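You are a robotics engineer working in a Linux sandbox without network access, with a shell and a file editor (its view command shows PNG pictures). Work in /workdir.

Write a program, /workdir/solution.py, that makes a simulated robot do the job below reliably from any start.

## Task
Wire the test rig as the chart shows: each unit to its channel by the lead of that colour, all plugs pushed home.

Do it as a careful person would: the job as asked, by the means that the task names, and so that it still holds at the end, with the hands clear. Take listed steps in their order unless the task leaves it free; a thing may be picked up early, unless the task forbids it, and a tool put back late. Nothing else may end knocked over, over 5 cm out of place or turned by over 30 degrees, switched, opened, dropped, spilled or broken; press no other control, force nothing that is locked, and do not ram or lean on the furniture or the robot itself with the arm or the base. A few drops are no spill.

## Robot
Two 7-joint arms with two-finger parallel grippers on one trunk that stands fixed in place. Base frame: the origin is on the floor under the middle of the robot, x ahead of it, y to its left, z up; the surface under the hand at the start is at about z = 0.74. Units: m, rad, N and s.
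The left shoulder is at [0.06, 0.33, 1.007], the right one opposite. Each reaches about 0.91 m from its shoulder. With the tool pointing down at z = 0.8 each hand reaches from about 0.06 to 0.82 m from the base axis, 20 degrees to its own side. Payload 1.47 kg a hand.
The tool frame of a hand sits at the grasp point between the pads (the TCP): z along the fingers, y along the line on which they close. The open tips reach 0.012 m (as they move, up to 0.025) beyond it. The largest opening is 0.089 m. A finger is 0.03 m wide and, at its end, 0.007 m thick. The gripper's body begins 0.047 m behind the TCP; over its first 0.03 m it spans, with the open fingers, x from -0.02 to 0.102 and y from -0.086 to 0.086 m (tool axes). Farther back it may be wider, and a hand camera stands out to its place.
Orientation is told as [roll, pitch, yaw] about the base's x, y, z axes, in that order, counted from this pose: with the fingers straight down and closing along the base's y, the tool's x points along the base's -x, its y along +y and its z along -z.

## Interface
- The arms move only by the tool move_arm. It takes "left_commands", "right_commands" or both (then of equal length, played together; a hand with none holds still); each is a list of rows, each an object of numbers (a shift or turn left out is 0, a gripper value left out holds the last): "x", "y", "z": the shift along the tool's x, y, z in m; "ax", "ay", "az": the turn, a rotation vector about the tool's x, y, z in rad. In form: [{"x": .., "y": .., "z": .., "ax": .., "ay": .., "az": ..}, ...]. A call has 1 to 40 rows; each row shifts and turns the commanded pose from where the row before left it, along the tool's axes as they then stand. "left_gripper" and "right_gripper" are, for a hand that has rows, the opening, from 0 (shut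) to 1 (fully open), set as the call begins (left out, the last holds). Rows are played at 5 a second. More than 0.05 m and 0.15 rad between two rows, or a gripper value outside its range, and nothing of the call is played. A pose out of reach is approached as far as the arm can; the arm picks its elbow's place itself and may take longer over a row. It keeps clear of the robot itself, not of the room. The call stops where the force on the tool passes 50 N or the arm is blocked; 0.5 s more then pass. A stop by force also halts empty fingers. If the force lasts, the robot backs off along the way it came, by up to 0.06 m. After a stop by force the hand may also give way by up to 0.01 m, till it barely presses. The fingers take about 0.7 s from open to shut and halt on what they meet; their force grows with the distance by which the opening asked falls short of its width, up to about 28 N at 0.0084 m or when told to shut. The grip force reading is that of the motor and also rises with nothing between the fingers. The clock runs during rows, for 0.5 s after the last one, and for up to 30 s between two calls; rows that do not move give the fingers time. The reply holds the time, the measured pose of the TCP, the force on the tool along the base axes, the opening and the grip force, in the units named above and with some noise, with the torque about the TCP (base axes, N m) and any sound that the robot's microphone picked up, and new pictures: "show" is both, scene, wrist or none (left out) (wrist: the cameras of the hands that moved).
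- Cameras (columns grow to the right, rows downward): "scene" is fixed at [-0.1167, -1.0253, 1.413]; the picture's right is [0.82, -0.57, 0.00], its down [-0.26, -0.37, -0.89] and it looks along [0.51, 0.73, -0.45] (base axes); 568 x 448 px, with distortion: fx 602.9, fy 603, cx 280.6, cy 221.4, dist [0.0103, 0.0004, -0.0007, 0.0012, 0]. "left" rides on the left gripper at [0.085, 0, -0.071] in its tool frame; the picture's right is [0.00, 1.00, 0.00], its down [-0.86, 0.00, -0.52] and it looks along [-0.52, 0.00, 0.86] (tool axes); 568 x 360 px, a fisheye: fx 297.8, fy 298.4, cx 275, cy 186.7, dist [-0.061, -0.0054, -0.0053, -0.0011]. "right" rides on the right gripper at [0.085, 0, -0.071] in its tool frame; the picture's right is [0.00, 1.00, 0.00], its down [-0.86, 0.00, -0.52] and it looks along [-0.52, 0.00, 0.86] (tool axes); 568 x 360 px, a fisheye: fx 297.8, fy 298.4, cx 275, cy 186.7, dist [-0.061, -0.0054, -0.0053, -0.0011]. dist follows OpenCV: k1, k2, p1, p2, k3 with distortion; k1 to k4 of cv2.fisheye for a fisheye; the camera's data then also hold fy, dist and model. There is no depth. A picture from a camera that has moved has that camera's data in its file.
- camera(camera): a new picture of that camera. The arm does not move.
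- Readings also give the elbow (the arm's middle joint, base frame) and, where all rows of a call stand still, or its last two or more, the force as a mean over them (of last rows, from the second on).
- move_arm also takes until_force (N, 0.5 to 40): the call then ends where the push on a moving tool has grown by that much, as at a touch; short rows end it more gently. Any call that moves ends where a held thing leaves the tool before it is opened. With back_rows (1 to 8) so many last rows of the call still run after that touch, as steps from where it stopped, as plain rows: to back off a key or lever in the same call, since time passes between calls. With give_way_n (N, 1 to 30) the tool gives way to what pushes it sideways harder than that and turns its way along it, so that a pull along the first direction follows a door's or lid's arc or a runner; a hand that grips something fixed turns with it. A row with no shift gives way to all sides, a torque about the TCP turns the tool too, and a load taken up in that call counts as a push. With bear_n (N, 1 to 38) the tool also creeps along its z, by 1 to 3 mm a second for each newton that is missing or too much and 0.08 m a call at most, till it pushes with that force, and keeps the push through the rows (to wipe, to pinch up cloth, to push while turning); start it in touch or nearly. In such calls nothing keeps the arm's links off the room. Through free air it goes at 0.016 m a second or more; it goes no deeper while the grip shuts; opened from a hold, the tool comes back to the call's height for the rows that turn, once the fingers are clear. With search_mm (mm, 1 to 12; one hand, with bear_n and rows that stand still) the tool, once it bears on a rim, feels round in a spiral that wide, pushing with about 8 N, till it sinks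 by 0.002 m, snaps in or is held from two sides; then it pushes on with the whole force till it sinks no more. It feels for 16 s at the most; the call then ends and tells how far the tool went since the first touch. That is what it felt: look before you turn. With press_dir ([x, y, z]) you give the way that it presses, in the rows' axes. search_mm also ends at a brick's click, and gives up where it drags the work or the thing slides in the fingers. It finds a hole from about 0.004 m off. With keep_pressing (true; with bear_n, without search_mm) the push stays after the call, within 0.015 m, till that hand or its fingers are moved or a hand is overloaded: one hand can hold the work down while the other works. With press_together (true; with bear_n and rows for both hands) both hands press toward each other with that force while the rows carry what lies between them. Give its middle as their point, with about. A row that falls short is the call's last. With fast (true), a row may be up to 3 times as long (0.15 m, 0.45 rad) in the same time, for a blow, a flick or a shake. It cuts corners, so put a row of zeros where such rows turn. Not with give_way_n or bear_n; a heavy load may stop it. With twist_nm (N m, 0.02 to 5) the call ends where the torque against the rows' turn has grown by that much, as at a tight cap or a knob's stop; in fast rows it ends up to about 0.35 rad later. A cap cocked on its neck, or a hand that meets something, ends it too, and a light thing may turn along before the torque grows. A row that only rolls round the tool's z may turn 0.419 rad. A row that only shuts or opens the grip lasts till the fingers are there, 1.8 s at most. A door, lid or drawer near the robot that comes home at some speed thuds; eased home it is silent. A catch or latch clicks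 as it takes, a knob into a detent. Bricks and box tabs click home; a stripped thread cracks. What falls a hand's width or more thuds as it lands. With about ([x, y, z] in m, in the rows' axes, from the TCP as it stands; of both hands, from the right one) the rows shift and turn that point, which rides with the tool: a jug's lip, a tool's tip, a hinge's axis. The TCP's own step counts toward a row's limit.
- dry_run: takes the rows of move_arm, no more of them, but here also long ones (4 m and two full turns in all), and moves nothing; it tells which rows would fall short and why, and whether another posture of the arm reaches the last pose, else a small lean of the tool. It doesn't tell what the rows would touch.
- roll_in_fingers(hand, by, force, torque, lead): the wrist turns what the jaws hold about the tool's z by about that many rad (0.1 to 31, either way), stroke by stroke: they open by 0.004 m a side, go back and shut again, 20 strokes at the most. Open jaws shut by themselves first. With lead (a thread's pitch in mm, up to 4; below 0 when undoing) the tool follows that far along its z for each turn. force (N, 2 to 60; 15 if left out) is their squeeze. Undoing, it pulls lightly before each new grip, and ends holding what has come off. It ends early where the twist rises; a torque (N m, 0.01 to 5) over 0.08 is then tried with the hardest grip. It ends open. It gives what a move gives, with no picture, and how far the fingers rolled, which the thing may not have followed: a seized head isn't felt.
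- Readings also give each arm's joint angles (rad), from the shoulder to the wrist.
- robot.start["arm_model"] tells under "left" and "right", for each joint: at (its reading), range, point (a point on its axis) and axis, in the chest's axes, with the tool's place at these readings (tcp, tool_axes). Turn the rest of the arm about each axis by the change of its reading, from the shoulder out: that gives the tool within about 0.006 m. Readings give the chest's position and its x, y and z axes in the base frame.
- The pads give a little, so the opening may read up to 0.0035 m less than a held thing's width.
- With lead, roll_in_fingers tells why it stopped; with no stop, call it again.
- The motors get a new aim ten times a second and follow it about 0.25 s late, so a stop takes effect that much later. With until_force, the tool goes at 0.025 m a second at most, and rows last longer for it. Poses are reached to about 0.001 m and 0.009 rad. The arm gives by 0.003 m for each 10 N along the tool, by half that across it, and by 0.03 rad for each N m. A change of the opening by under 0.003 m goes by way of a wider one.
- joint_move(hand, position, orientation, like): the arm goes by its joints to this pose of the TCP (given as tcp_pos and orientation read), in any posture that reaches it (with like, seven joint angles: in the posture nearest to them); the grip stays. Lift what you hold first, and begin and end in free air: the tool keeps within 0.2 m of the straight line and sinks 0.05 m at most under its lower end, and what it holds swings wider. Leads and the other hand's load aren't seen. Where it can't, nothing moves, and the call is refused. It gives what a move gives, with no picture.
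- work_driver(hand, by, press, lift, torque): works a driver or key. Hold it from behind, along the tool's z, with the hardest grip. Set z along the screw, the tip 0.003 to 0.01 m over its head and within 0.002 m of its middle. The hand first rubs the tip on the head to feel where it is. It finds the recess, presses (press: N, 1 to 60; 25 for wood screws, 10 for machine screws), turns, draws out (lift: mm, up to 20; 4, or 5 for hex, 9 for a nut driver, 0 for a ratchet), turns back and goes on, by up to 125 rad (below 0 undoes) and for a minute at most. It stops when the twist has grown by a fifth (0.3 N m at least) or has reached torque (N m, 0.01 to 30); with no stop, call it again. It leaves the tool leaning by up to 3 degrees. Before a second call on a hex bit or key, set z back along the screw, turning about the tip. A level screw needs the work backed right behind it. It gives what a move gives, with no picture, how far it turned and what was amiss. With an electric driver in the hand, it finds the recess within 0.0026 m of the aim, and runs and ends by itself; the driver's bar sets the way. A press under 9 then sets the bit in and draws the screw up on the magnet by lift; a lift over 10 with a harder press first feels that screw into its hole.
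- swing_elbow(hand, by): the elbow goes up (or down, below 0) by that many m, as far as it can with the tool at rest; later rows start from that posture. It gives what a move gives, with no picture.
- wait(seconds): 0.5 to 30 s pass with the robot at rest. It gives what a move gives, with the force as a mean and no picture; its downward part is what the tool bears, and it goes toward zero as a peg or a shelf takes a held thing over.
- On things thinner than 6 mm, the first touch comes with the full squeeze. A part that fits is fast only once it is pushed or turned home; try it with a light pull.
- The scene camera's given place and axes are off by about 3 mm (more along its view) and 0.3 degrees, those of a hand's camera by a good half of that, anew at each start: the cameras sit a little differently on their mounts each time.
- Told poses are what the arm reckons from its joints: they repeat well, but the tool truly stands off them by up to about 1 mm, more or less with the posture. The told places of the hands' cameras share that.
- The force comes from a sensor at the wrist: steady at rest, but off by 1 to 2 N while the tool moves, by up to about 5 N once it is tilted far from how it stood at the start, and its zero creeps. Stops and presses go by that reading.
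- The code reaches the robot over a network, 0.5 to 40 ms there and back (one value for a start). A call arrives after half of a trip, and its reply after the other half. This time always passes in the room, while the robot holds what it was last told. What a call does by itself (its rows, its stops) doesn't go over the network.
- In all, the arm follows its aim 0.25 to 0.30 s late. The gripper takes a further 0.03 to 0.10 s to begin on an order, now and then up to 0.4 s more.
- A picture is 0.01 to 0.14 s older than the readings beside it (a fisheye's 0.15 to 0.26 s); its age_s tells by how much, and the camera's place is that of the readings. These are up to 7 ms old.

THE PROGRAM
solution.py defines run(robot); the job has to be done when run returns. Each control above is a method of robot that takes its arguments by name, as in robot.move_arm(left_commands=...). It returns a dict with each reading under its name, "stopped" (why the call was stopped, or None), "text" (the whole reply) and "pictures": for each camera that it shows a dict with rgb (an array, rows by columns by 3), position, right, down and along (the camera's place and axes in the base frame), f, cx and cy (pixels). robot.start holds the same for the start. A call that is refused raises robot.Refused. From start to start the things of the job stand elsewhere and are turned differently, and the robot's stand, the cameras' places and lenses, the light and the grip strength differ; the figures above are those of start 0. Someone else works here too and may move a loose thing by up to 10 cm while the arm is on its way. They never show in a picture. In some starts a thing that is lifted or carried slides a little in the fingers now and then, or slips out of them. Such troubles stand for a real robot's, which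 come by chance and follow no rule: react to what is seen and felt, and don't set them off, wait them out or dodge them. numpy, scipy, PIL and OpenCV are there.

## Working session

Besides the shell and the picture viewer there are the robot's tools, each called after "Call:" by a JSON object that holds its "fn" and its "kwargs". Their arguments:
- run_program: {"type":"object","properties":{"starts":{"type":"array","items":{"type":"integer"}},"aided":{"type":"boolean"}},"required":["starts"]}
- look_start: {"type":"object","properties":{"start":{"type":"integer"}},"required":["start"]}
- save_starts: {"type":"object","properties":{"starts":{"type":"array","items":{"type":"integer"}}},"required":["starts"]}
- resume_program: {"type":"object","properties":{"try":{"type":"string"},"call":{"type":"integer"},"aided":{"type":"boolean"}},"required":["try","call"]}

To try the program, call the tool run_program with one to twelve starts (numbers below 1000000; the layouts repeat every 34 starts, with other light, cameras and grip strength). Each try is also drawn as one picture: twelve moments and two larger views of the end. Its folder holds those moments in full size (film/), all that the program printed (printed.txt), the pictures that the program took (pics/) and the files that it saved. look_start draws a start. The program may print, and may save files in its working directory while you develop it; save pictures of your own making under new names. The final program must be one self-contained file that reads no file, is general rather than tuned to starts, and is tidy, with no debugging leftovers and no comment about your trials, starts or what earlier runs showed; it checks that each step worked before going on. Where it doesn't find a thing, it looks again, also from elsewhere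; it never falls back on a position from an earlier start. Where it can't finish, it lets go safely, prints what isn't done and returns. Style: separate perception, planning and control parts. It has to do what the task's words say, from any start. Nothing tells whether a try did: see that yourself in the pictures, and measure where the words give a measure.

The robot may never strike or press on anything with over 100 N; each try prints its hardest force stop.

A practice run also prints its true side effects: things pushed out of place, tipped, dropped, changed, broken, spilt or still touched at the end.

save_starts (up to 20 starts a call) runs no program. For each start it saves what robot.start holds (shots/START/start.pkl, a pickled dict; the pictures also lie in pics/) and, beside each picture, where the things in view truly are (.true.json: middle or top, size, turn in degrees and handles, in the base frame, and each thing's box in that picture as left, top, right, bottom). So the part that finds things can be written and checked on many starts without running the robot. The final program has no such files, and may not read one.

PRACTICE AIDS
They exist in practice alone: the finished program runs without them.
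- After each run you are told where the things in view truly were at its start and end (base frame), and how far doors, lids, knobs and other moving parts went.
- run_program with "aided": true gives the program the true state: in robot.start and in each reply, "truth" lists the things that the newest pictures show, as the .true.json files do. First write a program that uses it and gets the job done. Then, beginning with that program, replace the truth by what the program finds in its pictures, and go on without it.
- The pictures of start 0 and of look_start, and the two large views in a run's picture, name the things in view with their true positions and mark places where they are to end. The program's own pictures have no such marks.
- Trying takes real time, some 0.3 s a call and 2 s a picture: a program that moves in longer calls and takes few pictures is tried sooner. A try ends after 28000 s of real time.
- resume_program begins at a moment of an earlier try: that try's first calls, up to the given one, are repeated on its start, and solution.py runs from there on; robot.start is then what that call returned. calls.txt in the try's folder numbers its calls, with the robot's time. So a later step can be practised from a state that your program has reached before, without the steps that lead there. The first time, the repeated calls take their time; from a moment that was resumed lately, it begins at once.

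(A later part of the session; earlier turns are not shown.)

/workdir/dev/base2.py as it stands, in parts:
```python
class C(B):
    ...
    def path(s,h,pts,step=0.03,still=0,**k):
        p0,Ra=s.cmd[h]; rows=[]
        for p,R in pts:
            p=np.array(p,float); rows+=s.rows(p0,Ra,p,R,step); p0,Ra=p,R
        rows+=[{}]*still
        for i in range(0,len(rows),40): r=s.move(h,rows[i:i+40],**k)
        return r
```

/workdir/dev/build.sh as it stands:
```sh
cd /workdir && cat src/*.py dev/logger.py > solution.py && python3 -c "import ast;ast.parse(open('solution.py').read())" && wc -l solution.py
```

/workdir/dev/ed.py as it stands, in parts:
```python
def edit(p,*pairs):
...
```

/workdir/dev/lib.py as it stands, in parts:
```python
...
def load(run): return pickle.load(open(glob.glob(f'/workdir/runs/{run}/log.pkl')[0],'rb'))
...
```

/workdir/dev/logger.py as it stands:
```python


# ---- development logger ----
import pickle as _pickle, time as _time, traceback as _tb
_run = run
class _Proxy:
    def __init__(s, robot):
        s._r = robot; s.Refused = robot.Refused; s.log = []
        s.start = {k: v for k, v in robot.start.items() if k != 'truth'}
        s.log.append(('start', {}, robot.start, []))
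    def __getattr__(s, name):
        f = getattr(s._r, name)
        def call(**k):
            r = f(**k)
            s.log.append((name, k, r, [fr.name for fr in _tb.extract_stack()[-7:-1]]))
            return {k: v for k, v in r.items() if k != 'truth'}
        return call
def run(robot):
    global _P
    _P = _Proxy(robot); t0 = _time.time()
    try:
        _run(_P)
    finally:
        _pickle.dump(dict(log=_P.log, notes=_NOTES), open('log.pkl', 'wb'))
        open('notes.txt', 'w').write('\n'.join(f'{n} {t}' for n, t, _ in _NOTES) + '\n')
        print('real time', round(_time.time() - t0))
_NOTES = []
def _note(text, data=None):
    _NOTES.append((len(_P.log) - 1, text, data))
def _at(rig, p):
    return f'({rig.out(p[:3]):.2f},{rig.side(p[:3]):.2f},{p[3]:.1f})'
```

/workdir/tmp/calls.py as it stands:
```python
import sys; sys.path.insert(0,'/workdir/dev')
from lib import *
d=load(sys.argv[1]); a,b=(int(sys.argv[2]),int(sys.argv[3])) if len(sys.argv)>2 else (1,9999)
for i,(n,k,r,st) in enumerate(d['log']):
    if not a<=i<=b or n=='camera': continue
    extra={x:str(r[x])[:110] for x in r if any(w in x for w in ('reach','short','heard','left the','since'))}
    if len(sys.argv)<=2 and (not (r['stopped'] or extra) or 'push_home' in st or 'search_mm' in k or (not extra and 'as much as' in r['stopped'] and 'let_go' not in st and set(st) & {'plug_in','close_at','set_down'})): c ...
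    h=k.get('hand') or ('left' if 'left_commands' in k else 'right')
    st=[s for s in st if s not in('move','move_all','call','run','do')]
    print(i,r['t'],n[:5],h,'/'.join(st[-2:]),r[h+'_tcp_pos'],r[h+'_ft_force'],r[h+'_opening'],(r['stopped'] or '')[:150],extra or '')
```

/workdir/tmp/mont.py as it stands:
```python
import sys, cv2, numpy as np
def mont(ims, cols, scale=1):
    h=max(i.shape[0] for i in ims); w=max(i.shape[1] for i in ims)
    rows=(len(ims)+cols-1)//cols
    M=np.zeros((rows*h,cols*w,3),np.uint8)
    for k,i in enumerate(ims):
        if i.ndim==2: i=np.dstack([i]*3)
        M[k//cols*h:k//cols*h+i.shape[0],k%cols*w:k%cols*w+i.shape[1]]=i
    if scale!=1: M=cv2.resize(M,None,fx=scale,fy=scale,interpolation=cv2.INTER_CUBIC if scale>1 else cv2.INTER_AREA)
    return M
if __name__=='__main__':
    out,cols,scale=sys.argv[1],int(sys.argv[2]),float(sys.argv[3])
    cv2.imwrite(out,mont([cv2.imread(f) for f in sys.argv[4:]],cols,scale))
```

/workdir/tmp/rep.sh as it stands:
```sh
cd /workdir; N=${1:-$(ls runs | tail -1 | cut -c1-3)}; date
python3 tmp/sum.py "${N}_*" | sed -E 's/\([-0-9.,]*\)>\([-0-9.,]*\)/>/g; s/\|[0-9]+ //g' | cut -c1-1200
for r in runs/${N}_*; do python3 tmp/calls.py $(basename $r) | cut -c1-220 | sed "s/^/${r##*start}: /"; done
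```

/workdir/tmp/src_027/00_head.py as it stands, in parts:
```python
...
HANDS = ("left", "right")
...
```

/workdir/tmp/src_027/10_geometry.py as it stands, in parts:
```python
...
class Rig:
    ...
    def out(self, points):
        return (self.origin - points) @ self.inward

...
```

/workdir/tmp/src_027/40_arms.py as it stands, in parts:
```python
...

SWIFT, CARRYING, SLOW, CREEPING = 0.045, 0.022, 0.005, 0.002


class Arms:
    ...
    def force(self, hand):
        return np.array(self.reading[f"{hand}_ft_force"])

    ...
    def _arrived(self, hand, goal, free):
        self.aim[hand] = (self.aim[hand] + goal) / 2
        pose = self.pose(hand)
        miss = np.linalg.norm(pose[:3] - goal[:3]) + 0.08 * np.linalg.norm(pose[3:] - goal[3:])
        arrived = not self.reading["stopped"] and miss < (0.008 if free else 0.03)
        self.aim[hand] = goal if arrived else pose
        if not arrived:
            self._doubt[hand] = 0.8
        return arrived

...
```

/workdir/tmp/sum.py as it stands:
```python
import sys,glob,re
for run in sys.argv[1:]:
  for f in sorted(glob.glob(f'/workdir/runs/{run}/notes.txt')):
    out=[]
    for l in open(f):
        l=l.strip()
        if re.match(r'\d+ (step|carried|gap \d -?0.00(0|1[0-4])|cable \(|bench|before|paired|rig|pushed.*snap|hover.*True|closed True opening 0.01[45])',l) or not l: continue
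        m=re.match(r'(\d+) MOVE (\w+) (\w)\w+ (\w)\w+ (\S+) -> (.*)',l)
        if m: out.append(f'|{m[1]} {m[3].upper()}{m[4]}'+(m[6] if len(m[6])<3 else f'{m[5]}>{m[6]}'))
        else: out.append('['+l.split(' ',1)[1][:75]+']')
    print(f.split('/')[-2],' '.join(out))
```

Call:
{"fn": "run_program", "kwargs": {"starts": [2080,2068,2063,2051,2046,2097,2102,2085], "aided": true}}

```text
start 2080: the program ran to its end; ended at 445 s after 295 calls; force stops 0; side effects: none; picture: runs/027_start2080/film.png
truly, at the start (base frame, m): red lead middle [0.284, 0.226, 0.743]; red plug middle [0.402, 0.273, 0.747], turned -87.0 degrees; red plug middle [0.406, 0.193, 0.747], turned -87.0 degrees; blue lead middle [0.285, 0.05, 0.743]; blue plug middle [0.406, 0.089, 0.747], turned -90.0 degrees; blue plug middle [0.406, 0.009, 0.747], turned -90.0 degrees; yellow lead middle [0.313, -0.184, 0.744]; yellow plug middle [0.414, -0.107, 0.747], turned -71.0 degrees; yellow plug middle [0.44, -0.182, 0.747], turned -71.0 degrees; green lead middle [0.253, -0.22, 0.743]; green plug middle [0.374, -0.259, 0.748], turned -126.0 degrees; green plug middle [0.327, -0.323, 0.747], turned -126.0 degrees; wiring chart middle [0.762, -0.108, 0.873], turned -92.0 degrees
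truly, at the end (base frame, m): red lead middle [0.391, -0.117, 0.758]; red plug middle [0.502, -0.015, 0.78], turned -90.0 degrees; red plug middle [0.502, -0.22, 0.78], turned -90.0 degrees; blue lead middle [0.401, 0.013, 0.758]; blue plug middle [0.502, 0.14, 0.78], turned -90.0 degrees; blue plug middle [0.502, -0.115, 0.78], turned -90.0 degrees; yellow lead middle [0.403, -0.197, 0.756]; yellow plug middle [0.502, -0.065, 0.78], turned -90.0 degrees; yellow plug middle [0.502, -0.33, 0.78], turned -90.0 degrees; green lead middle [0.393, 0.145, 0.757]; green plug middle [0.502, 0.25, 0.78], turned -90.0 degrees; green plug middle [0.502, 0.035, 0.78], turned -90.0 degrees; pony middle [0.297, -0.624, 0.787], turned -90.0 degrees; pony middle [0.347, -0.624, 0.787], turned -90.0 degrees; pony middle [0.297, -0.69, 0.787], turned -90.0 degrees; pony middle [0.347, -0.69, 0.787], turned -90.0 degrees
All four leads are wired as the chart shows.
real time 915

start 2068: the program ran to its end; ended at 526 s after 352 calls; force stops 0; side effects: none; picture: runs/027_start2068/film.png
truly, at the start (base frame, m): red lead middle [0.286, 0.173, 0.743]; red plug middle [0.385, 0.255, 0.747], turned -70.0 degrees; red plug middle [0.41, 0.179, 0.748], turned -66.0 degrees; blue lead middle [0.309, 0.113, 0.744]; blue plug middle [0.434, 0.132, 0.747], turned -99.0 degrees; blue plug middle [0.421, 0.053, 0.747], turned -99.0 degrees; yellow lead middle [0.253, -0.082, 0.743]; yellow plug middle [0.361, -0.015, 0.747], turned -76.0 degrees; yellow plug middle [0.381, -0.093, 0.747], turned -78.0 degrees; green lead middle [0.238, -0.134, 0.745]; green plug middle [0.358, -0.172, 0.748], turned -126.0 degrees; green plug middle [0.313, -0.239, 0.747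], turned -124.0 degrees; wiring chart middle [0.734, 0.142, 0.873], turned -92.0 degrees
truly, at the end (base frame, m): red lead middle [0.405, -0.035, 0.76]; red plug middle [0.502, 0.035, 0.78], turned -90.0 degrees; red plug middle [0.502, -0.17, 0.78], turned -90.0 degrees; blue lead middle [0.404, 0.056, 0.759]; blue plug middle [0.502, 0.19, 0.78], turned -89.0 degrees; blue plug middle [0.502, -0.065, 0.78], turned -91.0 degrees; yellow lead middle [0.404, -0.151, 0.756]; yellow plug middle [0.502, -0.015, 0.78], turned -90.0 degrees; yellow plug middle [0.502, -0.28, 0.78], turned -90.0 degrees; green lead middle [0.393, 0.193, 0.758]; green plug middle [0.502, 0.3, 0.78], turned -90.0 degrees; green plug middle [0.502, 0.085, 0.78], turned -90.0 degrees; pony middle [0.297, -0.574, 0.787], turned -90.0 degrees; pony middle [0.347, -0.574, 0.787], turned -90.0 degrees; pony middle [0.297, -0.64, 0.787], turned -90.0 degrees; pony middle [0.347, -0.64, 0.787], turned -90.0 degrees
All four leads are wired as the chart shows.
real time 1255

start 2063: the program ran to its end; ended at 578 s after 382 calls; force stops 0; side effects: none; picture: runs/027_start2063/film.png
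truly, at the start (base frame, m): red lead middle [0.301, 0.167, 0.743]; red plug middle [0.377, 0.269, 0.747], turned -55.0 degrees; red plug middle [0.422, 0.203, 0.747], turned -57.0 degrees; blue lead middle [0.3, 0.103, 0.745]; blue plug middle [0.42, 0.137, 0.748], turned -95.0 degrees; blue plug middle [0.42, 0.057, 0.747], turned -91.0 degrees; yellow lead middle [0.316, -0.114, 0.744]; yellow plug middle [0.385, -0.005, 0.747], turned -52.0 degrees; yellow plug middle [0.437, -0.073, 0.747], turned -52.0 degrees; green lead middle [0.279, -0.123, 0.743]; green plug middle [0.393, -0.166, 0.747], turned -127.0 degrees; green plug middle [0.35, -0.233, 0.747], turned -129.0 degrees; wiring chart middle [0.763, 0.04, 0.873], turned -86.0 degrees
truly, at the end (base frame, m): red lead middle [0.391, -0.066, 0.758]; red plug middle [0.502, 0.035, 0.78], turned -90.0 degrees; red plug middle [0.502, -0.17, 0.78], turned -90.0 degrees; blue lead middle [0.401, 0.064, 0.758]; blue plug middle [0.502, 0.19, 0.78], turned -90.0 degrees; blue plug middle [0.502, -0.065, 0.78], turned -90.0 degrees; yellow lead middle [0.403, -0.147, 0.756]; yellow plug middle [0.502, -0.015, 0.78], turned -90.0 degrees; yellow plug middle [0.502, -0.28, 0.78], turned -90.0 degrees; green lead middle [0.395, 0.201, 0.757]; green plug middle [0.502, 0.3, 0.78], turned -90.0 degrees; green plug middle [0.502, 0.085, 0.78], turned -90.0 degrees; pony middle [0.297, -0.574, 0.787], turned -90.0 degrees; pony middle [0.347, -0.574, 0.787], turned -90.0 degrees; pony middle [0.297, -0.64, 0.787], turned -90.0 degrees; pony middle [0.347, -0.64, 0.787], turned -90.0 degrees
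All four leads are wired as the chart shows.
real time 1257

start 2051: the program ran to its end; ended at 596 s after 367 calls; force stops 0; side effects: none; picture: runs/027_start2051/film.png
truly, at the start (base frame, m): red lead middle [0.269, 0.235, 0.743]; red plug middle [0.393, 0.261, 0.747], turned -96.0 degrees; red plug middle [0.384, 0.181, 0.747], turned -96.0 degrees; blue lead middle [0.277, 0.03, 0.743]; blue plug middle [0.356, 0.129, 0.747], turned -57.0 degrees; blue plug middle [0.4, 0.062, 0.747], turned -57.0 degrees; yellow lead middle [0.339, -0.114, 0.744]; yellow plug middle [0.413, -0.01, 0.747], turned -53.0 degrees; yellow plug middle [0.46, -0.074, 0.747], turned -54.0 degrees; green lead middle [0.304, -0.17, 0.743]; green plug middle [0.43, -0.154, 0.748], turned -101.0 degrees; green plug middle [0.415, -0.233, 0.747], turned -101.0 degrees; wiring chart middle [0.769, 0.041, 0.873], turned -93.0 degrees
truly, at the end (base frame, m): red lead middle [0.391, -0.067, 0.758]; red plug middle [0.502, 0.035, 0.78], turned -90.0 degrees; red plug middle [0.502, -0.17, 0.78], turned -90.0 degrees; blue lead middle [0.401, 0.064, 0.758]; blue plug middle [0.502, 0.19, 0.78], turned -90.0 degrees; blue plug middle [0.502, -0.065, 0.78], turned -90.0 degrees; yellow lead middle [0.403, -0.145, 0.757]; yellow plug middle [0.502, -0.015, 0.78], turned -90.0 degrees; yellow plug middle [0.502, -0.28, 0.78], turned -90.0 degrees; green lead middle [0.394, 0.186, 0.764]; green plug middle [0.502, 0.085, 0.78], turned 90.0 degrees; green plug middle [0.502, 0.3, 0.78], turned 140.0 degrees; pony middle [0.297, -0.574, 0.787], turned -90.0 degrees; pony middle [0.347, -0.574, 0.787], turned -90.0 degrees; pony middle [0.297, -0.64,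 0.787], turned -90.0 degrees; pony middle [0.347, -0.64, 0.787], turned -90.0 degrees
All four leads are wired as the chart shows.
real time 1151

start 2046: the program ran to its end; ended at 473 s after 312 calls; force stops 0; side effects: none; picture: runs/027_start2046/film.png
truly, at the start (base frame, m): red lead middle [0.283, 0.226, 0.743]; red plug middle [0.402, 0.273, 0.747], turned -87.0 degrees; red plug middle [0.406, 0.193, 0.747], turned -87.0 degrees; blue lead middle [0.285, 0.05, 0.743]; blue plug middle [0.406, 0.09, 0.747], turned -90.0 degrees; blue plug middle [0.406, 0.01, 0.747], turned -90.0 degrees; yellow lead middle [0.313, -0.184, 0.744]; yellow plug middle [0.414, -0.106, 0.747], turned -71.0 degrees; yellow plug middle [0.44, -0.182, 0.747], turned -71.0 degrees; green lead middle [0.254, -0.22, 0.743]; green plug middle [0.374, -0.258, 0.748], turned -126.0 degrees; green plug middle [0.327, -0.323, 0.747], turned -126.0 degrees; wiring chart middle [0.762, -0.108, 0.873], turned -92.0 degrees
truly, at the end (base frame, m): red lead middle [0.391, -0.117, 0.758]; red plug middle [0.502, -0.015, 0.78], turned -90.0 degrees; red plug middle [0.502, -0.22, 0.78], turned -90.0 degrees; blue lead middle [0.401, 0.014, 0.758]; blue plug middle [0.502, 0.14, 0.78], turned -90.0 degrees; blue plug middle [0.502, -0.115, 0.78], turned -90.0 degrees; yellow lead middle [0.404, -0.197, 0.757]; yellow plug middle [0.502, -0.065, 0.78], turned -90.0 degrees; yellow plug middle [0.502, -0.33, 0.78], turned -90.0 degrees; green lead middle [0.393, 0.144, 0.758]; green plug middle [0.502, 0.25, 0.78], turned -90.0 degrees; green plug middle [0.502, 0.035, 0.78], turned -90.0 degrees; pony middle [0.297, -0.624, 0.787], turned -90.0 degrees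; pony middle [0.347, -0.624, 0.787], turned -90.0 degrees; pony middle [0.297, -0.69, 0.787], turned -90.0 degrees; pony middle [0.347, -0.69, 0.787], turned -90.0 degrees
All four leads are wired as the chart shows.
real time 980

start 2097: the program ran to its end; ended at 536 s after 343 calls; force stops 0; side effects: none; picture: runs/027_start2097/film.png
truly, at the start (base frame, m): red lead middle [0.301, 0.167, 0.743]; red plug middle [0.377, 0.269, 0.747], turned -55.0 degrees; red plug middle [0.422, 0.203, 0.747], turned -57.0 degrees; blue lead middle [0.3, 0.103, 0.745]; blue plug middle [0.42, 0.137, 0.748], turned -95.0 degrees; blue plug middle [0.42, 0.057, 0.747], turned -91.0 degrees; yellow lead middle [0.316, -0.114, 0.744]; yellow plug middle [0.385, -0.005, 0.747], turned -52.0 degrees; yellow plug middle [0.437, -0.073, 0.747], turned -52.0 degrees; green lead middle [0.279, -0.123, 0.743]; green plug middle [0.393, -0.166, 0.747], turned -127.0 degrees; green plug middle [0.35, -0.233, 0.747], turned -129.0 degrees
truly, at the end (base frame, m): red lead middle [0.391, -0.068, 0.758]; red plug middle [0.502, 0.035, 0.78], turned -90.0 degrees; red plug middle [0.502, -0.17, 0.78], turned -90.0 degrees; blue lead middle [0.401, 0.064, 0.758]; blue plug middle [0.502, 0.19, 0.78], turned -90.0 degrees; blue plug middle [0.502, -0.065, 0.78], turned -90.0 degrees; yellow lead middle [0.403, -0.147, 0.757]; yellow plug middle [0.502, -0.015, 0.78], turned -90.0 degrees; yellow plug middle [0.502, -0.28, 0.78], turned -90.0 degrees; green lead middle [0.393, 0.195, 0.757]; green plug middle [0.502, 0.3, 0.78], turned -90.0 degrees; green plug middle [0.502, 0.085, 0.78], turned -90.0 degrees; pony middle [0.297, -0.574, 0.787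], turned -90.0 degrees; pony middle [0.347, -0.574, 0.787], turned -90.0 degrees; pony middle [0.297, -0.64, 0.787], turned -90.0 degrees; pony middle [0.347, -0.64, 0.787], turned -90.0 degrees
All four leads are wired as the chart shows.
real time 1178

start 2102: the program ran to its end; ended at 579 s after 388 calls; force stops 0; side effects: none; picture: runs/027_start2102/film.png
truly, at the start (base frame, m): red lead middle [0.286, 0.173, 0.743]; red plug middle [0.385, 0.255, 0.747], turned -70.0 degrees; red plug middle [0.41, 0.179, 0.748], turned -66.0 degrees; blue lead middle [0.309, 0.113, 0.744]; blue plug middle [0.434, 0.132, 0.747], turned -99.0 degrees; blue plug middle [0.421, 0.053, 0.747], turned -99.0 degrees; yellow lead middle [0.253, -0.082, 0.743]; yellow plug middle [0.361, -0.015, 0.747], turned -76.0 degrees; yellow plug middle [0.381, -0.093, 0.747], turned -78.0 degrees; green lead middle [0.238, -0.134, 0.745]; green plug middle [0.358, -0.172, 0.748], turned -126.0 degrees; green plug middle [0.313, -0.239, 0.747], turned -124.0 degrees; wiring chart middle [0.734, 0.142, 0.873], turned -92.0 degrees
truly, at the end (base frame, m): red lead middle [0.396, -0.078, 0.757]; red plug middle [0.502, 0.035, 0.78], turned -90.0 degrees; red plug middle [0.502, -0.17, 0.78], turned -90.0 degrees; blue lead middle [0.401, 0.064, 0.758]; blue plug middle [0.502, 0.19, 0.78], turned -90.0 degrees; blue plug middle [0.502, -0.065, 0.78], turned -90.0 degrees; yellow lead middle [0.403, -0.15, 0.757]; yellow plug middle [0.502, -0.015, 0.78], turned -90.0 degrees; yellow plug middle [0.502, -0.28, 0.78], turned -90.0 degrees; green lead middle [0.393, 0.193, 0.758]; green plug middle [0.502, 0.3, 0.78], turned -90.0 degrees; green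 plug middle [0.502, 0.085, 0.78], turned -90.0 degrees; pony middle [0.297, -0.574, 0.787], turned -90.0 degrees; pony middle [0.347, -0.574, 0.787], turned -90.0 degrees; pony middle [0.297, -0.64, 0.787], turned -90.0 degrees; pony middle [0.347, -0.64, 0.787], turned -90.0 degrees
All four leads are wired as the chart shows.
real time 1385

start 2085: the program ran to its end; ended at 568 s after 352 calls; force stops 0; side effects: none; picture: runs/027_start2085/film.png
truly, at the start (base frame, m): red lead middle [0.269, 0.235, 0.743]; red plug middle [0.393, 0.261, 0.747], turned -96.0 degrees; red plug middle [0.384, 0.181, 0.747], turned -96.0 degrees; blue lead middle [0.277, 0.03, 0.743]; blue plug middle [0.356, 0.129, 0.747], turned -57.0 degrees; blue plug middle [0.4, 0.062, 0.747], turned -57.0 degrees; yellow lead middle [0.339, -0.114, 0.744]; yellow plug middle [0.413, -0.01, 0.747], turned -53.0 degrees; yellow plug middle [0.46, -0.074, 0.747], turned -54.0 degrees; green lead middle [0.304, -0.17, 0.743]; green plug middle [0.43, -0.154, 0.748], turned -101.0 degrees; green plug middle [0.415, -0.233, 0.747], turned -101.0 degrees; wiring chart middle [0.769, 0.041, 0.873], turned -93.0 degrees
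truly, at the end (base frame, m): red lead middle [0.391, -0.067, 0.758]; red plug middle [0.502, 0.035, 0.78], turned -90.0 degrees; red plug middle [0.502, -0.17, 0.78], turned -90.0 degrees; blue lead middle [0.4, 0.063, 0.758]; blue plug middle [0.502, 0.19, 0.78], turned -90.0 degrees; blue plug middle [0.502, -0.065, 0.78], turned -90.0 degrees; yellow lead middle [0.403, -0.148, 0.756]; yellow plug middle [0.502, -0.015, 0.78], turned -90.0 degrees; yellow plug middle [0.502, -0.28, 0.78], turned -90.0 degrees; green lead middle [0.394, 0.196, 0.758]; green plug middle [0.502, 0.3, 0.78], turned -90.0 degrees; green plug middle [0.502, 0.085, 0.78], turned -90.0 degrees; pony middle [0.297, -0.574, 0.787], turned -90.0 degrees; pony middle [0.347, -0.574, 0.787], turned -90.0 degrees; pony middle [0.297, -0.64, 0.787], turned -90.0 degrees; pony middle [0.347, -0.64, 0.787], turned -90.0 degrees
All four leads are wired as the chart shows.
real time 1171
```

```bash
cd /workdir; sh tmp/rep.sh 027
```

```text
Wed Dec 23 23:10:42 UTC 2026
027_start2046 Rg> Ry4 Ry7 [hauled None] [touch 0.0012] [searched 0.0186] Lb1 Rb5 Rg> Rr6 [pushed depth 0.0200  force [-30.   -0.4   4.2]] [gap 6 0.0109 q 0.99] [REGRIP 0.010892715664049287] Lr3 Rg> Rg2 Lg0 [touch 0.0015] [searched 0.0230]
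027_start2051 Rg> Rg> Rg> [slide back] Ry4 [touch 0.0016] [searched 0.0230] Rg> Ry7 Lr> Lb1 [touch 0.0008] [searched 0.0183] Rb5 Lr6 Lr3 Rg> Lg0 [hauled None] [touch 0.0004] [searched 0.0183] LB> Lg2 [gap 6 0.0016 q 0.99]
027_start2063 Rg> Rg> Ry4 [hauled None] Ry7 [hauled None] Lr> Lb1 Rb5 Rg> [slide back] Lr6 Lr3 [touch 0.0009] [searched 0.0177] LP> [closed True opening 0.0063 z 0.7703 raised 0.0035 pre 0.022] RT> [tug caught True 0.0033] [tug dragged True None] Rg> [slide back] Lg0 Rg2
027_start2068 Rg> Rg> Ry4 Ry7 Lr> Lb1 Rb5 [touch 0.0008] [searched 0.0210] Lr3 Rr6 [closed False opening 0.0148 z 0.7704 raised 0.0035 pre 0.033] LT> [tug caught True 0.0023] [tug dragged True None] Rr6 [touch -0.0012] [searched 0.0167] Rg> Lg0 Rg2
027_start2080 Rg> Ry4 Ry7 [hauled None] [touch 0.0025] [searched 0.0187] Lb1 Rb5 Rg> Rr6 Lr3 Rg> Rg2 Lg0
027_start2085 Rg> Rg> Ry4 [hauled None] [touch 0.0032] [searched 0.0247] Ry7 [hauled None] [touch 0.0014] [searched 0.0191] Lr> Lb1 Rb5 Rg> [slide back] Lr6 [HOOKED] Lr3 Rg> Lg0 [slide back] Rg2
027_start2097 Rg> Rg> Rg> Ry4 Ry7 Lr> Lb1 [touch 0.0018] [searched 0.0181] Rb5 Lr6 [touch 0.0010] [searched 0.0176] Lr3 [touch 0.0025] [searched 0.0178] Lg0 [pushed depth 0.0109  force [-30.   -0.4   2.8]] [INSERT FAILED opening 0.0152] Lg0 [touch 0.0025] [searched 0.0119] Lg2 [touch 0.0030] [searched 0.0233]
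027_start2102 Rg> Rg> Ry4 Ry7 Lr> Lb1 Rb5 Lr3 Rr6 [closed False opening 0.0154 z 0.7703 raised 0.0035 pre 0.033] LT> [tug caught True 0.0026] [tug dragged True None] Rr6 [hover q 0.99 room 0.100 free False] RP> [closed True opening 0.0064 z 0.7702 raised 0.0035 pre 0.022] LT> [tug caught True 0.0032] [tug dragged True None] Rr6 Rg> Lg0 Rg2
2085: 235 379.8 move_ left connect/let_go [0.4921, -0.1621, 0.8206] [-1.9, 0.7, 0.9] 0.0281 stopped in row 4 (left hand): the arm was blocked (hand on something outside); the commanded pose is now the measured one 
2085: 236 381.6 move_ left let_go/feel [0.4923, -0.1639, 0.8435] [-1.5, 0.3, 3.1] 0.0281 stopped in row 7 (left hand): the force on the tool changed by as much as was asked; the commanded pose now lies on the row's line, as fa
```

```bash
cd /workdir; cat tmp/calls.py; python3 tmp/calls.py 027_start2085 222 245 | cut -c1-260; grep -n "^2[2-4][0-9] " runs/027_start2085/notes.txt | cut -c1-200
```

```text
import sys; sys.path.insert(0,'/workdir/dev')
from lib import *
d=load(sys.argv[1]); a,b=(int(sys.argv[2]),int(sys.argv[3])) if len(sys.argv)>2 else (1,9999)
for i,(n,k,r,st) in enumerate(d['log']):
    if not a<=i<=b or n=='camera': continue
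    extra={x:str(r[x])[:110] for x in r if any(w in x for w in ('reach','short','heard','left the','since'))}
    if len(sys.argv)<=2 and (not (r['stopped'] or extra) or 'push_home' in st or 'search_mm' in k or (not extra and 'as much as' in r['stopped'] and 'let_go' not in st and set(st) & {'plug_in','close_at','set_down'})): continue
    h=k.get('hand') or ('left' if 'left_commands' in k else 'right')
    st=[s for s in st if s not in('move','move_all','call','run','do')]
    print(i,r['t'],n[:5],h,'/'.join(st[-2:]),r[h+'_tcp_pos'],r[h+'_ft_force'],r[h+'_opening'],(r['stopped'] or '')[:150],extra or '')
222 366.4 move_ left plug_in/push_home [0.474, -0.1697, 0.798] [-12.2, 2.1, 1.1] 0.0148  
223 367.4 move_ left plug_in/push_home [0.4741, -0.1696, 0.7981] [-15.6, 2.3, 2.3] 0.0148  
224 368.4 move_ left plug_in/push_home [0.4743, -0.1697, 0.7982] [-19.4, 3.1, 2.0] 0.0148  
225 369.4 move_ left plug_in/push_home [0.4747, -0.1697, 0.7981] [-22.5, 2.8, 3.0] 0.0148  
226 370.3 move_ left plug_in/push_home [0.4757, -0.1699, 0.798] [-23.7, 1.5, 1.5] 0.0148  
227 371.3 move_ left plug_in/push_home [0.4762, -0.17, 0.7982] [-27.3, 2.8, 2.7] 0.0148  
228 372.3 move_ left plug_in/push_home [0.4783, -0.1696, 0.7983] [-27.1, 0.9, 0.3] 0.0148  
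229 373.2 move_ left plug_in/push_home [0.4814, -0.1693, 0.7985] [-26.7, 0.5, 0.5] 0.0148  
230 374.2 move_ left plug_in/push_home [0.4855, -0.1697, 0.7989] [-25.5, 0.6, 1.0] 0.0148  {'heard': 'snap'}
231 375.2 move_ left plug_in/push_home [0.4868, -0.1697, 0.799] [-26.3, -0.3, -0.1] 0.0148  
232 376.1 move_ left plug_in/push_home [0.487, -0.1699, 0.7991] [-32.8, 3.0, 3.4] 0.0148  
233 376.9 move_ left plug_in/push_home [0.4871, -0.1699, 0.7991] [-32.8, 2.5, 3.2] 0.0148  
234 377.9 move_ left let_go/grip [0.4916, -0.1689, 0.7991] [-26.3, 2.2, 1.4] 0.0275  
235 379.8 move_ left connect/let_go [0.4921, -0.1621, 0.8206] [-1.9, 0.7, 0.9] 0.0281 stopped in row 4 (left hand): the arm was blocked (hand on something outside); the commanded pose is now the measured one 
236 381.6 move_ left let_go/feel [0.4923, -0.1639, 0.8435] [-1.5, 0.3, 3.1] 0.0281 stopped in row 7 (left hand): the force on the tool changed by as much as was asked; the commanded pose now lies on the row's line, as far along as th 
237 382.9 move_ left connect/let_go [0.4915, -0.1684, 0.8431] [-0.4, 0.4, -0.3] 0.0621  
238 387.9 move_ left let_go/feel [0.4916, -0.1684, 0.949] [-0.6, -0.1, 0.0] 0.0621  
239 390.4 joint left look_over/unwind [0.387, 0.0106, 1.0501] [0.4, 0.2, 0.0] 0.0621  
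240 391.8 move_ left look_over/look_from [0.3869, 0.0106, 1.0502] [0.0, 0.2, -0.1] 0.0887  
242 395.9 move_ left hover/look_from [0.2398, 0.0469, 0.8449] [-0.1, 0.2, 0.1] 0.05  
244 397.5 move_ left hover/look_from [0.309, 0.0341, 0.8449] [-0.5, 0.2, 0.1] 0.05  
94:220 step 0.0131 [-8.8  2.8  0.4] 
95:221 step 0.0153 [-9.8  1.5  0.6] 
96:222 step 0.0169 [-11.9   2.4   1.2] 
97:223 step 0.0170 [-15.3   2.6   2.4] 
98:224 step 0.0172 [-19.1   3.4   2.1] 
99:225 step 0.0176 [-22.2   3.1   3.1] 
100:226 step 0.0186 [-23.4   1.8   1.6] 
101:227 step 0.0191 [-27.    3.1   2.8] 
102:228 step 0.0212 [-26.8   1.2   0.4] 
103:229 step 0.0243 [-26.4   0.8   0.6] 
104:230 step 0.0284 [-25.2   0.9   1.1] snap
105:231 step 0.0297 [-26.   0.   0.] 
106:232 step 0.0299 [-32.5   3.3   3.5] 
107:232 pushed depth 0.0299 snap force [-32.8   3.    3.4]
108:236 HOOKED
109:241 bench {'red': [(0.196, 0.031, 1.38)], 'green': [(0.178, -0.238, -0.32), (0.212, -0.307, -0.52)]}
110:241 MOVE rg left red (0.20,0.02,1.4) -> 3
111:245 hover q 0.99 room 0.100 free True
112:249 closed True opening 0.0151 z 0.7672 raised 0.0000 pre 0.033
```

```bash
cd /workdir; cat tmp/all.py; cat tmp/ov.py; cat dev/lib.py
```

```text
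import sys; sys.path.insert(0,'/workdir/dev')
from lib import *
d=load(sys.argv[1]); V=views_of(d); a,b=map(int,sys.argv[2:4]) if len(sys.argv)>2 else (0,9999)
ims=[]
for i in V:
    if a<=i<=b:
        im=V[i].rgb[...,::-1].copy(); cv2.putText(im,str(i),(3,18),0,.6,(255,255,255),2); ims.append(im)
cv2.imwrite('/workdir/tmp/a.png',mont(ims,3) if len(ims)<7 else cv2.resize(mont(ims,4),None,fx=0.7,fy=0.7,interpolation=cv2.INTER_AREA))
import sys; sys.path.insert(0,'/workdir/dev')
from lib import *
d=load(sys.argv[1]); V=views_of(d)
idx=[int(a) for a in sys.argv[2:]]
full=bool(idx)
idx=idx or [n for n,t,_ in d['notes'] if t.startswith('bench')]
ims=[]
for i in idx:
    im=V[i].rgb[...,::-1].copy(); im=im if full else im[:250]
    cv2.putText(im,str(i),(3,18),0,.6,(255,255,255),2); ims.append(im)
cv2.imwrite('/workdir/tmp/a.png',mont(ims,min(3,len(ims))))
import glob,sys,pickle,json,types
sys.path[:0]=['/workdir/dev','/workdir/tmp']
_src=''.join(open(f).read() for f in sorted(glob.glob('/workdir/src/*.py')))
_src+='\nNOTES=[]\ndef _note(t,d=None):\n    NOTES.append((t,d))\n'
import os
_m=types.ModuleType('sol_mod'); sys.modules['sol_mod']=_m; open('/workdir/tmp/sol_mod.py','w').write(_src); exec(compile(_src,'/workdir/tmp/sol_mod.py','exec'),_m.__dict__)
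from sol_mod import *
import sol_mod
from mont import mont
np.set_printoptions(precision=4,suppress=True,linewidth=200)
def start(s): return pickle.load(open(f'/workdir/shots/{s}/start.pkl','rb'))
def truth(s):
    T={}
    for c in ('scene','left','right'):
        for t in json.load(open(f'/workdir/shots/{s}/pics/000_{c}.true.json'))['things']: T[(t['name'],tuple(t.get('centre',[0])))]=t
    return list(T.values())
def snap(run,i,mount=(0.,)*6):
    d=pickle.load(open(glob.glob(f'/workdir/runs/{run}*/snap_{i:03d}_*.pkl')[0],'rb')); v=View(d['pic'],d['cam'],mount); v.d=d; return v
def overlay(v,plug,half=60,k=5,reach=3):
    c=v.project(plug.centre).round().astype(int)
    M=np.array([[k,0,-(c[0]-half)*k],[0,k,-(c[1]-half)*k]],float)
    im=cv2.warpAffine(v.rgb[...,::-1].copy(),M,(2*half*k,2*half*k),flags=cv2.INTER_CUBIC)
    im=np.clip(im*1.5,0,255).astype(np.uint8)
    loc,ed,out,f=outline_edges(v,plug,reach)
    for p in v.project(plug.centre+loc@plug.axes.T): cv2.circle(im,tuple(((p-c+half)*k).round().astype(int).tolist()),1,(255,255,255),-1)
    for p in ed[f]: cv2.circle(im,tuple(((p-c+half)*k).round().astype(int).tolist()),1,(255,255,0),-1)
    cv2.circle(im,tuple(((v.project(plug.along(PIN_TIP))-c+half)*k).round().astype(int).tolist()),2,(255,0,255),-1)
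    return im
def true_plug(t):
    A=turned(np.radians(t['yaw']+90),np.radians(90-t['tilt']))
    return Plug(t['name'].split()[0],np.array(t['centre'])+A[:,0]*(0.035-PIN_TIP),A)


def load(run): return pickle.load(open(glob.glob(f'/workdir/runs/{run}/log.pkl')[0],'rb'))
def views_of(d,mounts=None):
    out={}
    for i,(n,k,r,_) in enumerate(d['log']):
        if n=='camera' and k['camera'] in HANDS:
            h=k['camera']; out[i]=View(r['pictures'][h],h,*([mounts[h]] if mounts else []))
    return out
```

```bash
cd /workdir; cat dev/ed.py; python3 tmp/calls.py 027_start2097 255 290 | cut -c1-200; grep  "^2[5-9][0-9] " runs/027_start2097/notes.txt | grep -v step | cut -c1-200
```

```text
def edit(p,*pairs):
    s=open('/workdir/src/'+p).read()
    for a,b in zip(pairs[::2],pairs[1::2]):
        if isinstance(a,tuple):
            i=s.index(a[0]); j=s.index(a[1],i) if a[1] else len(s); s=s[:i]+b+s[j:]; continue
        assert s.count(a)==1,(p,a,s.count(a))
        s=s.replace(a,b)
    open('/workdir/src/'+p,'w').write(s)
256 374.8 move_ left hover/look_from [0.264, -0.0702, 0.8445] [0.7, -0.1, 0.1] 0.0495  
258 376.9 move_ left take/close_at [0.2606, -0.0686, 0.7953] [0.6, -0.1, -0.1] 0.0328  
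259 378.6 move_ left close_at/feel [0.2608, -0.0686, 0.7699] [0.6, 0.0, 0.1] 0.0328  
260 379.8 move_ left close_at/grip [0.2607, -0.0687, 0.7699] [0.8, 0.0, 0.1] 0.0152  
262 386.2 move_ left connect/carry [0.4438, 0.2987, 0.8053] [0.9, -0.2, -0.2] 0.0152  
263 387.5 move_ left connect/plug_in [0.4497, 0.2988, 0.806] [0.6, -0.2, -0.2] 0.0152  
264 390.4 move_ left plug_in/feel [0.4644, 0.2995, 0.805] [0.7, 0.1, -1.2] 0.0152 stopped in row 12 (left hand): the force on the tool changed by as much as was asked; the commanded pose now lies on t
265 391.3 move_ left plug_in/push_home [0.4644, 0.2993, 0.8051] [-5.7, 1.6, 3.0] 0.0152  
266 392.2 move_ left plug_in/push_home [0.4646, 0.2995, 0.8053] [-11.4, 0.9, 4.2] 0.0152  
267 393.2 move_ left plug_in/push_home [0.4648, 0.2996, 0.8053] [-16.2, 0.6, 4.8] 0.0152  
268 394.1 move_ left plug_in/push_home [0.465, 0.2997, 0.8056] [-18.8, 0.4, 3.6] 0.0152  
269 395.1 move_ left plug_in/push_home [0.466, 0.3001, 0.805] [-23.0, 0.2, 3.3] 0.0152  
270 396.0 move_ left plug_in/push_home [0.4665, 0.2999, 0.8047] [-26.4, -0.5, 3.5] 0.0152  
271 397.0 move_ left plug_in/push_home [0.4667, 0.2999, 0.8048] [-30.0, -0.4, 2.8] 0.0152  
272 398.3 move_ left plug_in/push_home [0.4665, 0.2998, 0.8042] [1.0, -0.1, -3.3] 0.0152  
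273 400.7 move_ left plug_in/feel [0.4213, 0.2991, 0.8053] [0.8, 0.3, -0.3] 0.0152  
274 403.9 move_ left lay_down/carry [0.2888, 0.2979, 0.7826] [0.6, -0.1, -0.1] 0.0152  
275 404.6 move_ left lay_down/set_down [0.2888, 0.2979, 0.7825] [0.8, 0.0, -0.2] 0.0152  
276 406.3 move_ left set_down/feel [0.2897, 0.2977, 0.7679] [0.7, 0.0, 0.6] 0.0152 stopped in row 4 (left hand): the force on the tool changed by as much as was asked; the commanded pose now lies on t
277 407.5 move_ left let_go/grip [0.2897, 0.2977, 0.7679] [0.8, -0.1, 0.0] 0.0616  
278 409.0 move_ left set_down/let_go [0.2885, 0.2973, 0.8453] [0.7, -0.2, -0.3] 0.0616  
279 413.8 move_ left let_go/feel [0.2908, 0.2977, 0.9499] [0.8, -0.2, -0.3] 0.0616  
280 416.5 joint left look_over/unwind [0.3865, 0.009, 1.0498] [0.6, -0.2, -0.1] 0.0616  
281 417.6 move_ left look_over/look_from [0.3865, 0.0089, 1.0497] [0.5, -0.3, -0.2] 0.0889  
283 421.4 move_ left hover/look_from [0.3262, 0.3799, 0.8443] [0.5, 0.3, 0.0] 0.0495  
285 423.2 move_ left hover/look_from [0.3226, 0.3054, 0.8447] [0.6, -0.2, -0.1] 0.0495  
287 426.1 move_ left take/close_at [0.3226, 0.307, 0.7922] [0.5, -0.1, -0.2] 0.0328  
288 427.9 move_ left close_at/feel [0.3223, 0.3071, 0.7665] [0.7, -0.2, 0.0] 0.0328  
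289 429.0 move_ left close_at/grip [0.3224, 0.307, 0.7667] [0.6, 0.0, -0.1] 0.0152  
253 bench {'green': [(0.211, -0.31, -0.75), (0.24, -0.076, 0.4)]}
253 MOVE g left green (0.25,-0.08,0.4) -> 0
257 hover q 0.99 room 0.100 free True
261 closed True opening 0.0152 z 0.7699 raised 0.0029 pre 0.033
262 carried
271 pushed depth 0.0109  force [-30.   -0.4   2.8]
273 INSERT FAILED opening 0.0152
274 carried
282 bench {'green': [(0.178, 0.301, -0.07), (0.238, 0.086, -1.07)]}
282 MOVE g left green (0.18,0.30,-0.1) -> 0
286 hover q 1.00 room 0.100 free True
290 closed True opening 0.0152 z 0.7667 raised 0.0000 pre 0.033
291 carried
293 touch 0.0025
294 searched 0.0119 
```

```bash
cd /workdir; python3 - <<'E'
import sys; sys.path.insert(0,'dev')
from ed import edit
edit('40_arms.py','''        arrived = not self.reading["stopped"] and miss < (0.008 if free else 0.03)
''','''        give = 0.0 if free else 0.015 + GIVE_PER_NEWTON * np.linalg.norm(self.force(hand))
        arrived = not self.reading["stopped"] and miss < 0.008 + give
''','''SWIFT, CARRYING, SLOW, CREEPING = 0.045, 0.022, 0.005, 0.002
''','''# The lengths of a row, and how far the arm falls short of its aim when it pushes across the tool.
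SWIFT, CARRYING, SLOW, CREEPING = 0.045, 0.022, 0.005, 0.002
GIVE_PER_NEWTON = 0.0015
''')
E
cat > tmp/forces.py <<'E'
import sys,glob; sys.path.insert(0,'/workdir/dev')
from lib import *
# forces that persist outside of pushing
for pat in sys.argv[1:]:
  for f in sorted(glob.glob(f'/workdir/runs/{pat}/log.pkl')):
    d=pickle.load(open(f,'rb')); out=[]
    for i,(n,k,r,st) in enumerate(d['log']):
        if n in('camera','start'): continue
        for h in HANDS:
            F=np.linalg.norm(r[h+'_ft_force'])
            if F>9 and 'push_home' not in st and 'search' not in st:
                out.append(f"{i}:{'/'.join([s for s in st if s not in('move','move_all','call')][-2:])}:{F:.0f}")
    if out: print(f.split('/')[-2],' '.join(out))
E
python3 tmp/forces.py '024_*' '025_*' '026_*' '027_*'
```

```text
026_start2063 70:connect/plug_in:10
026_start2080 452:tug/let_go:10
026_start2097 553:close_at/grip:12
027_start2085 234:let_go/grip:26
```

View /workdir/runs/027_start2051/film.png

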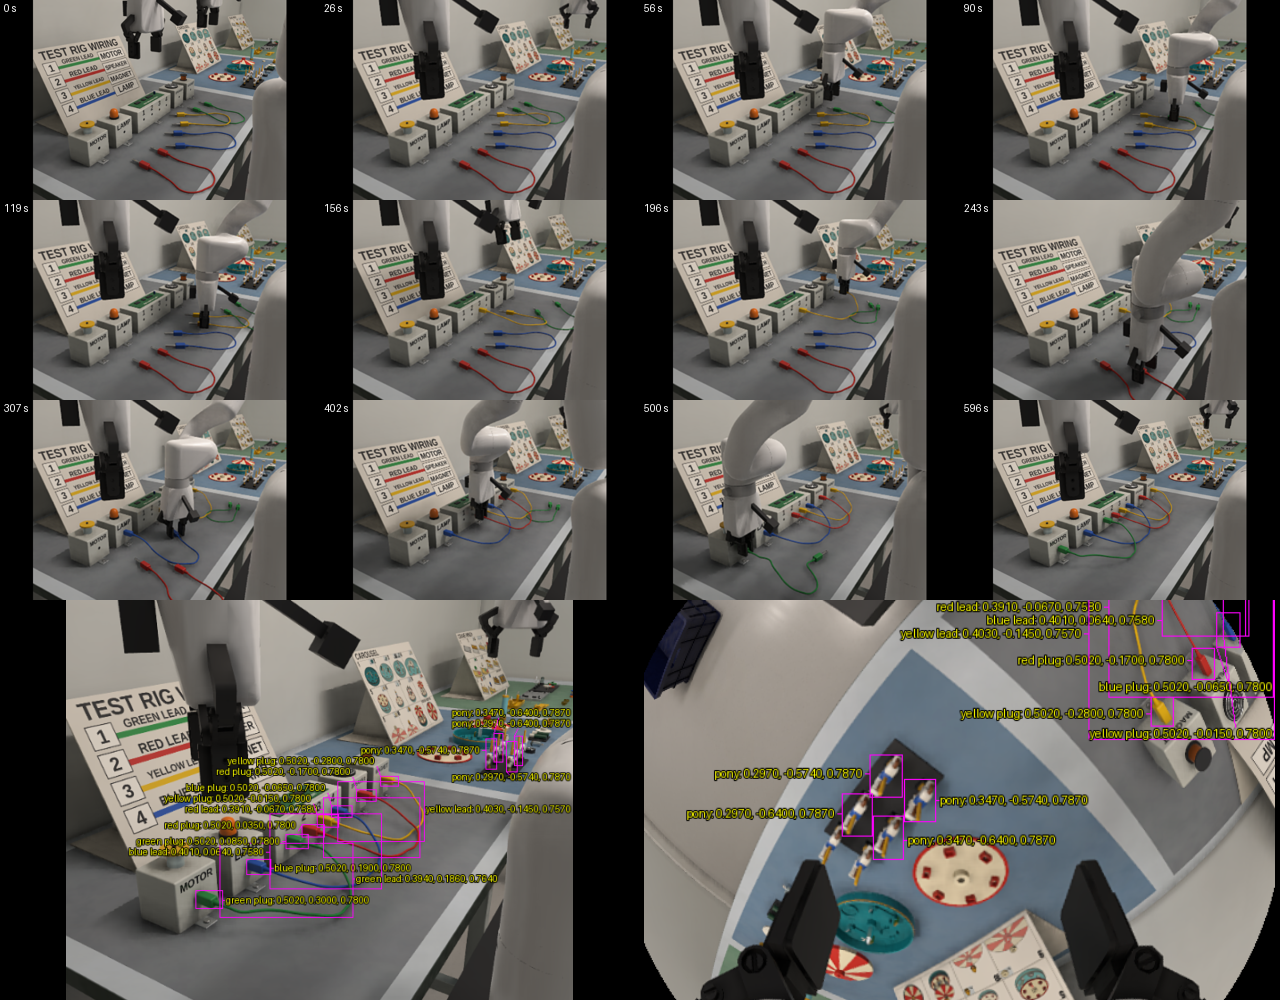

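```bash
cd /workdir; sh dev/build.sh; python3 -c "print([2040+l+68 for l in (3,5,9,13,14,32,33,30,2,7,8,15)])"
```

```text
1592 solution.py
[2111, 2113, 2117, 2121, 2122, 2140, 2141, 2138, 2110, 2115, 2116, 2123]
```

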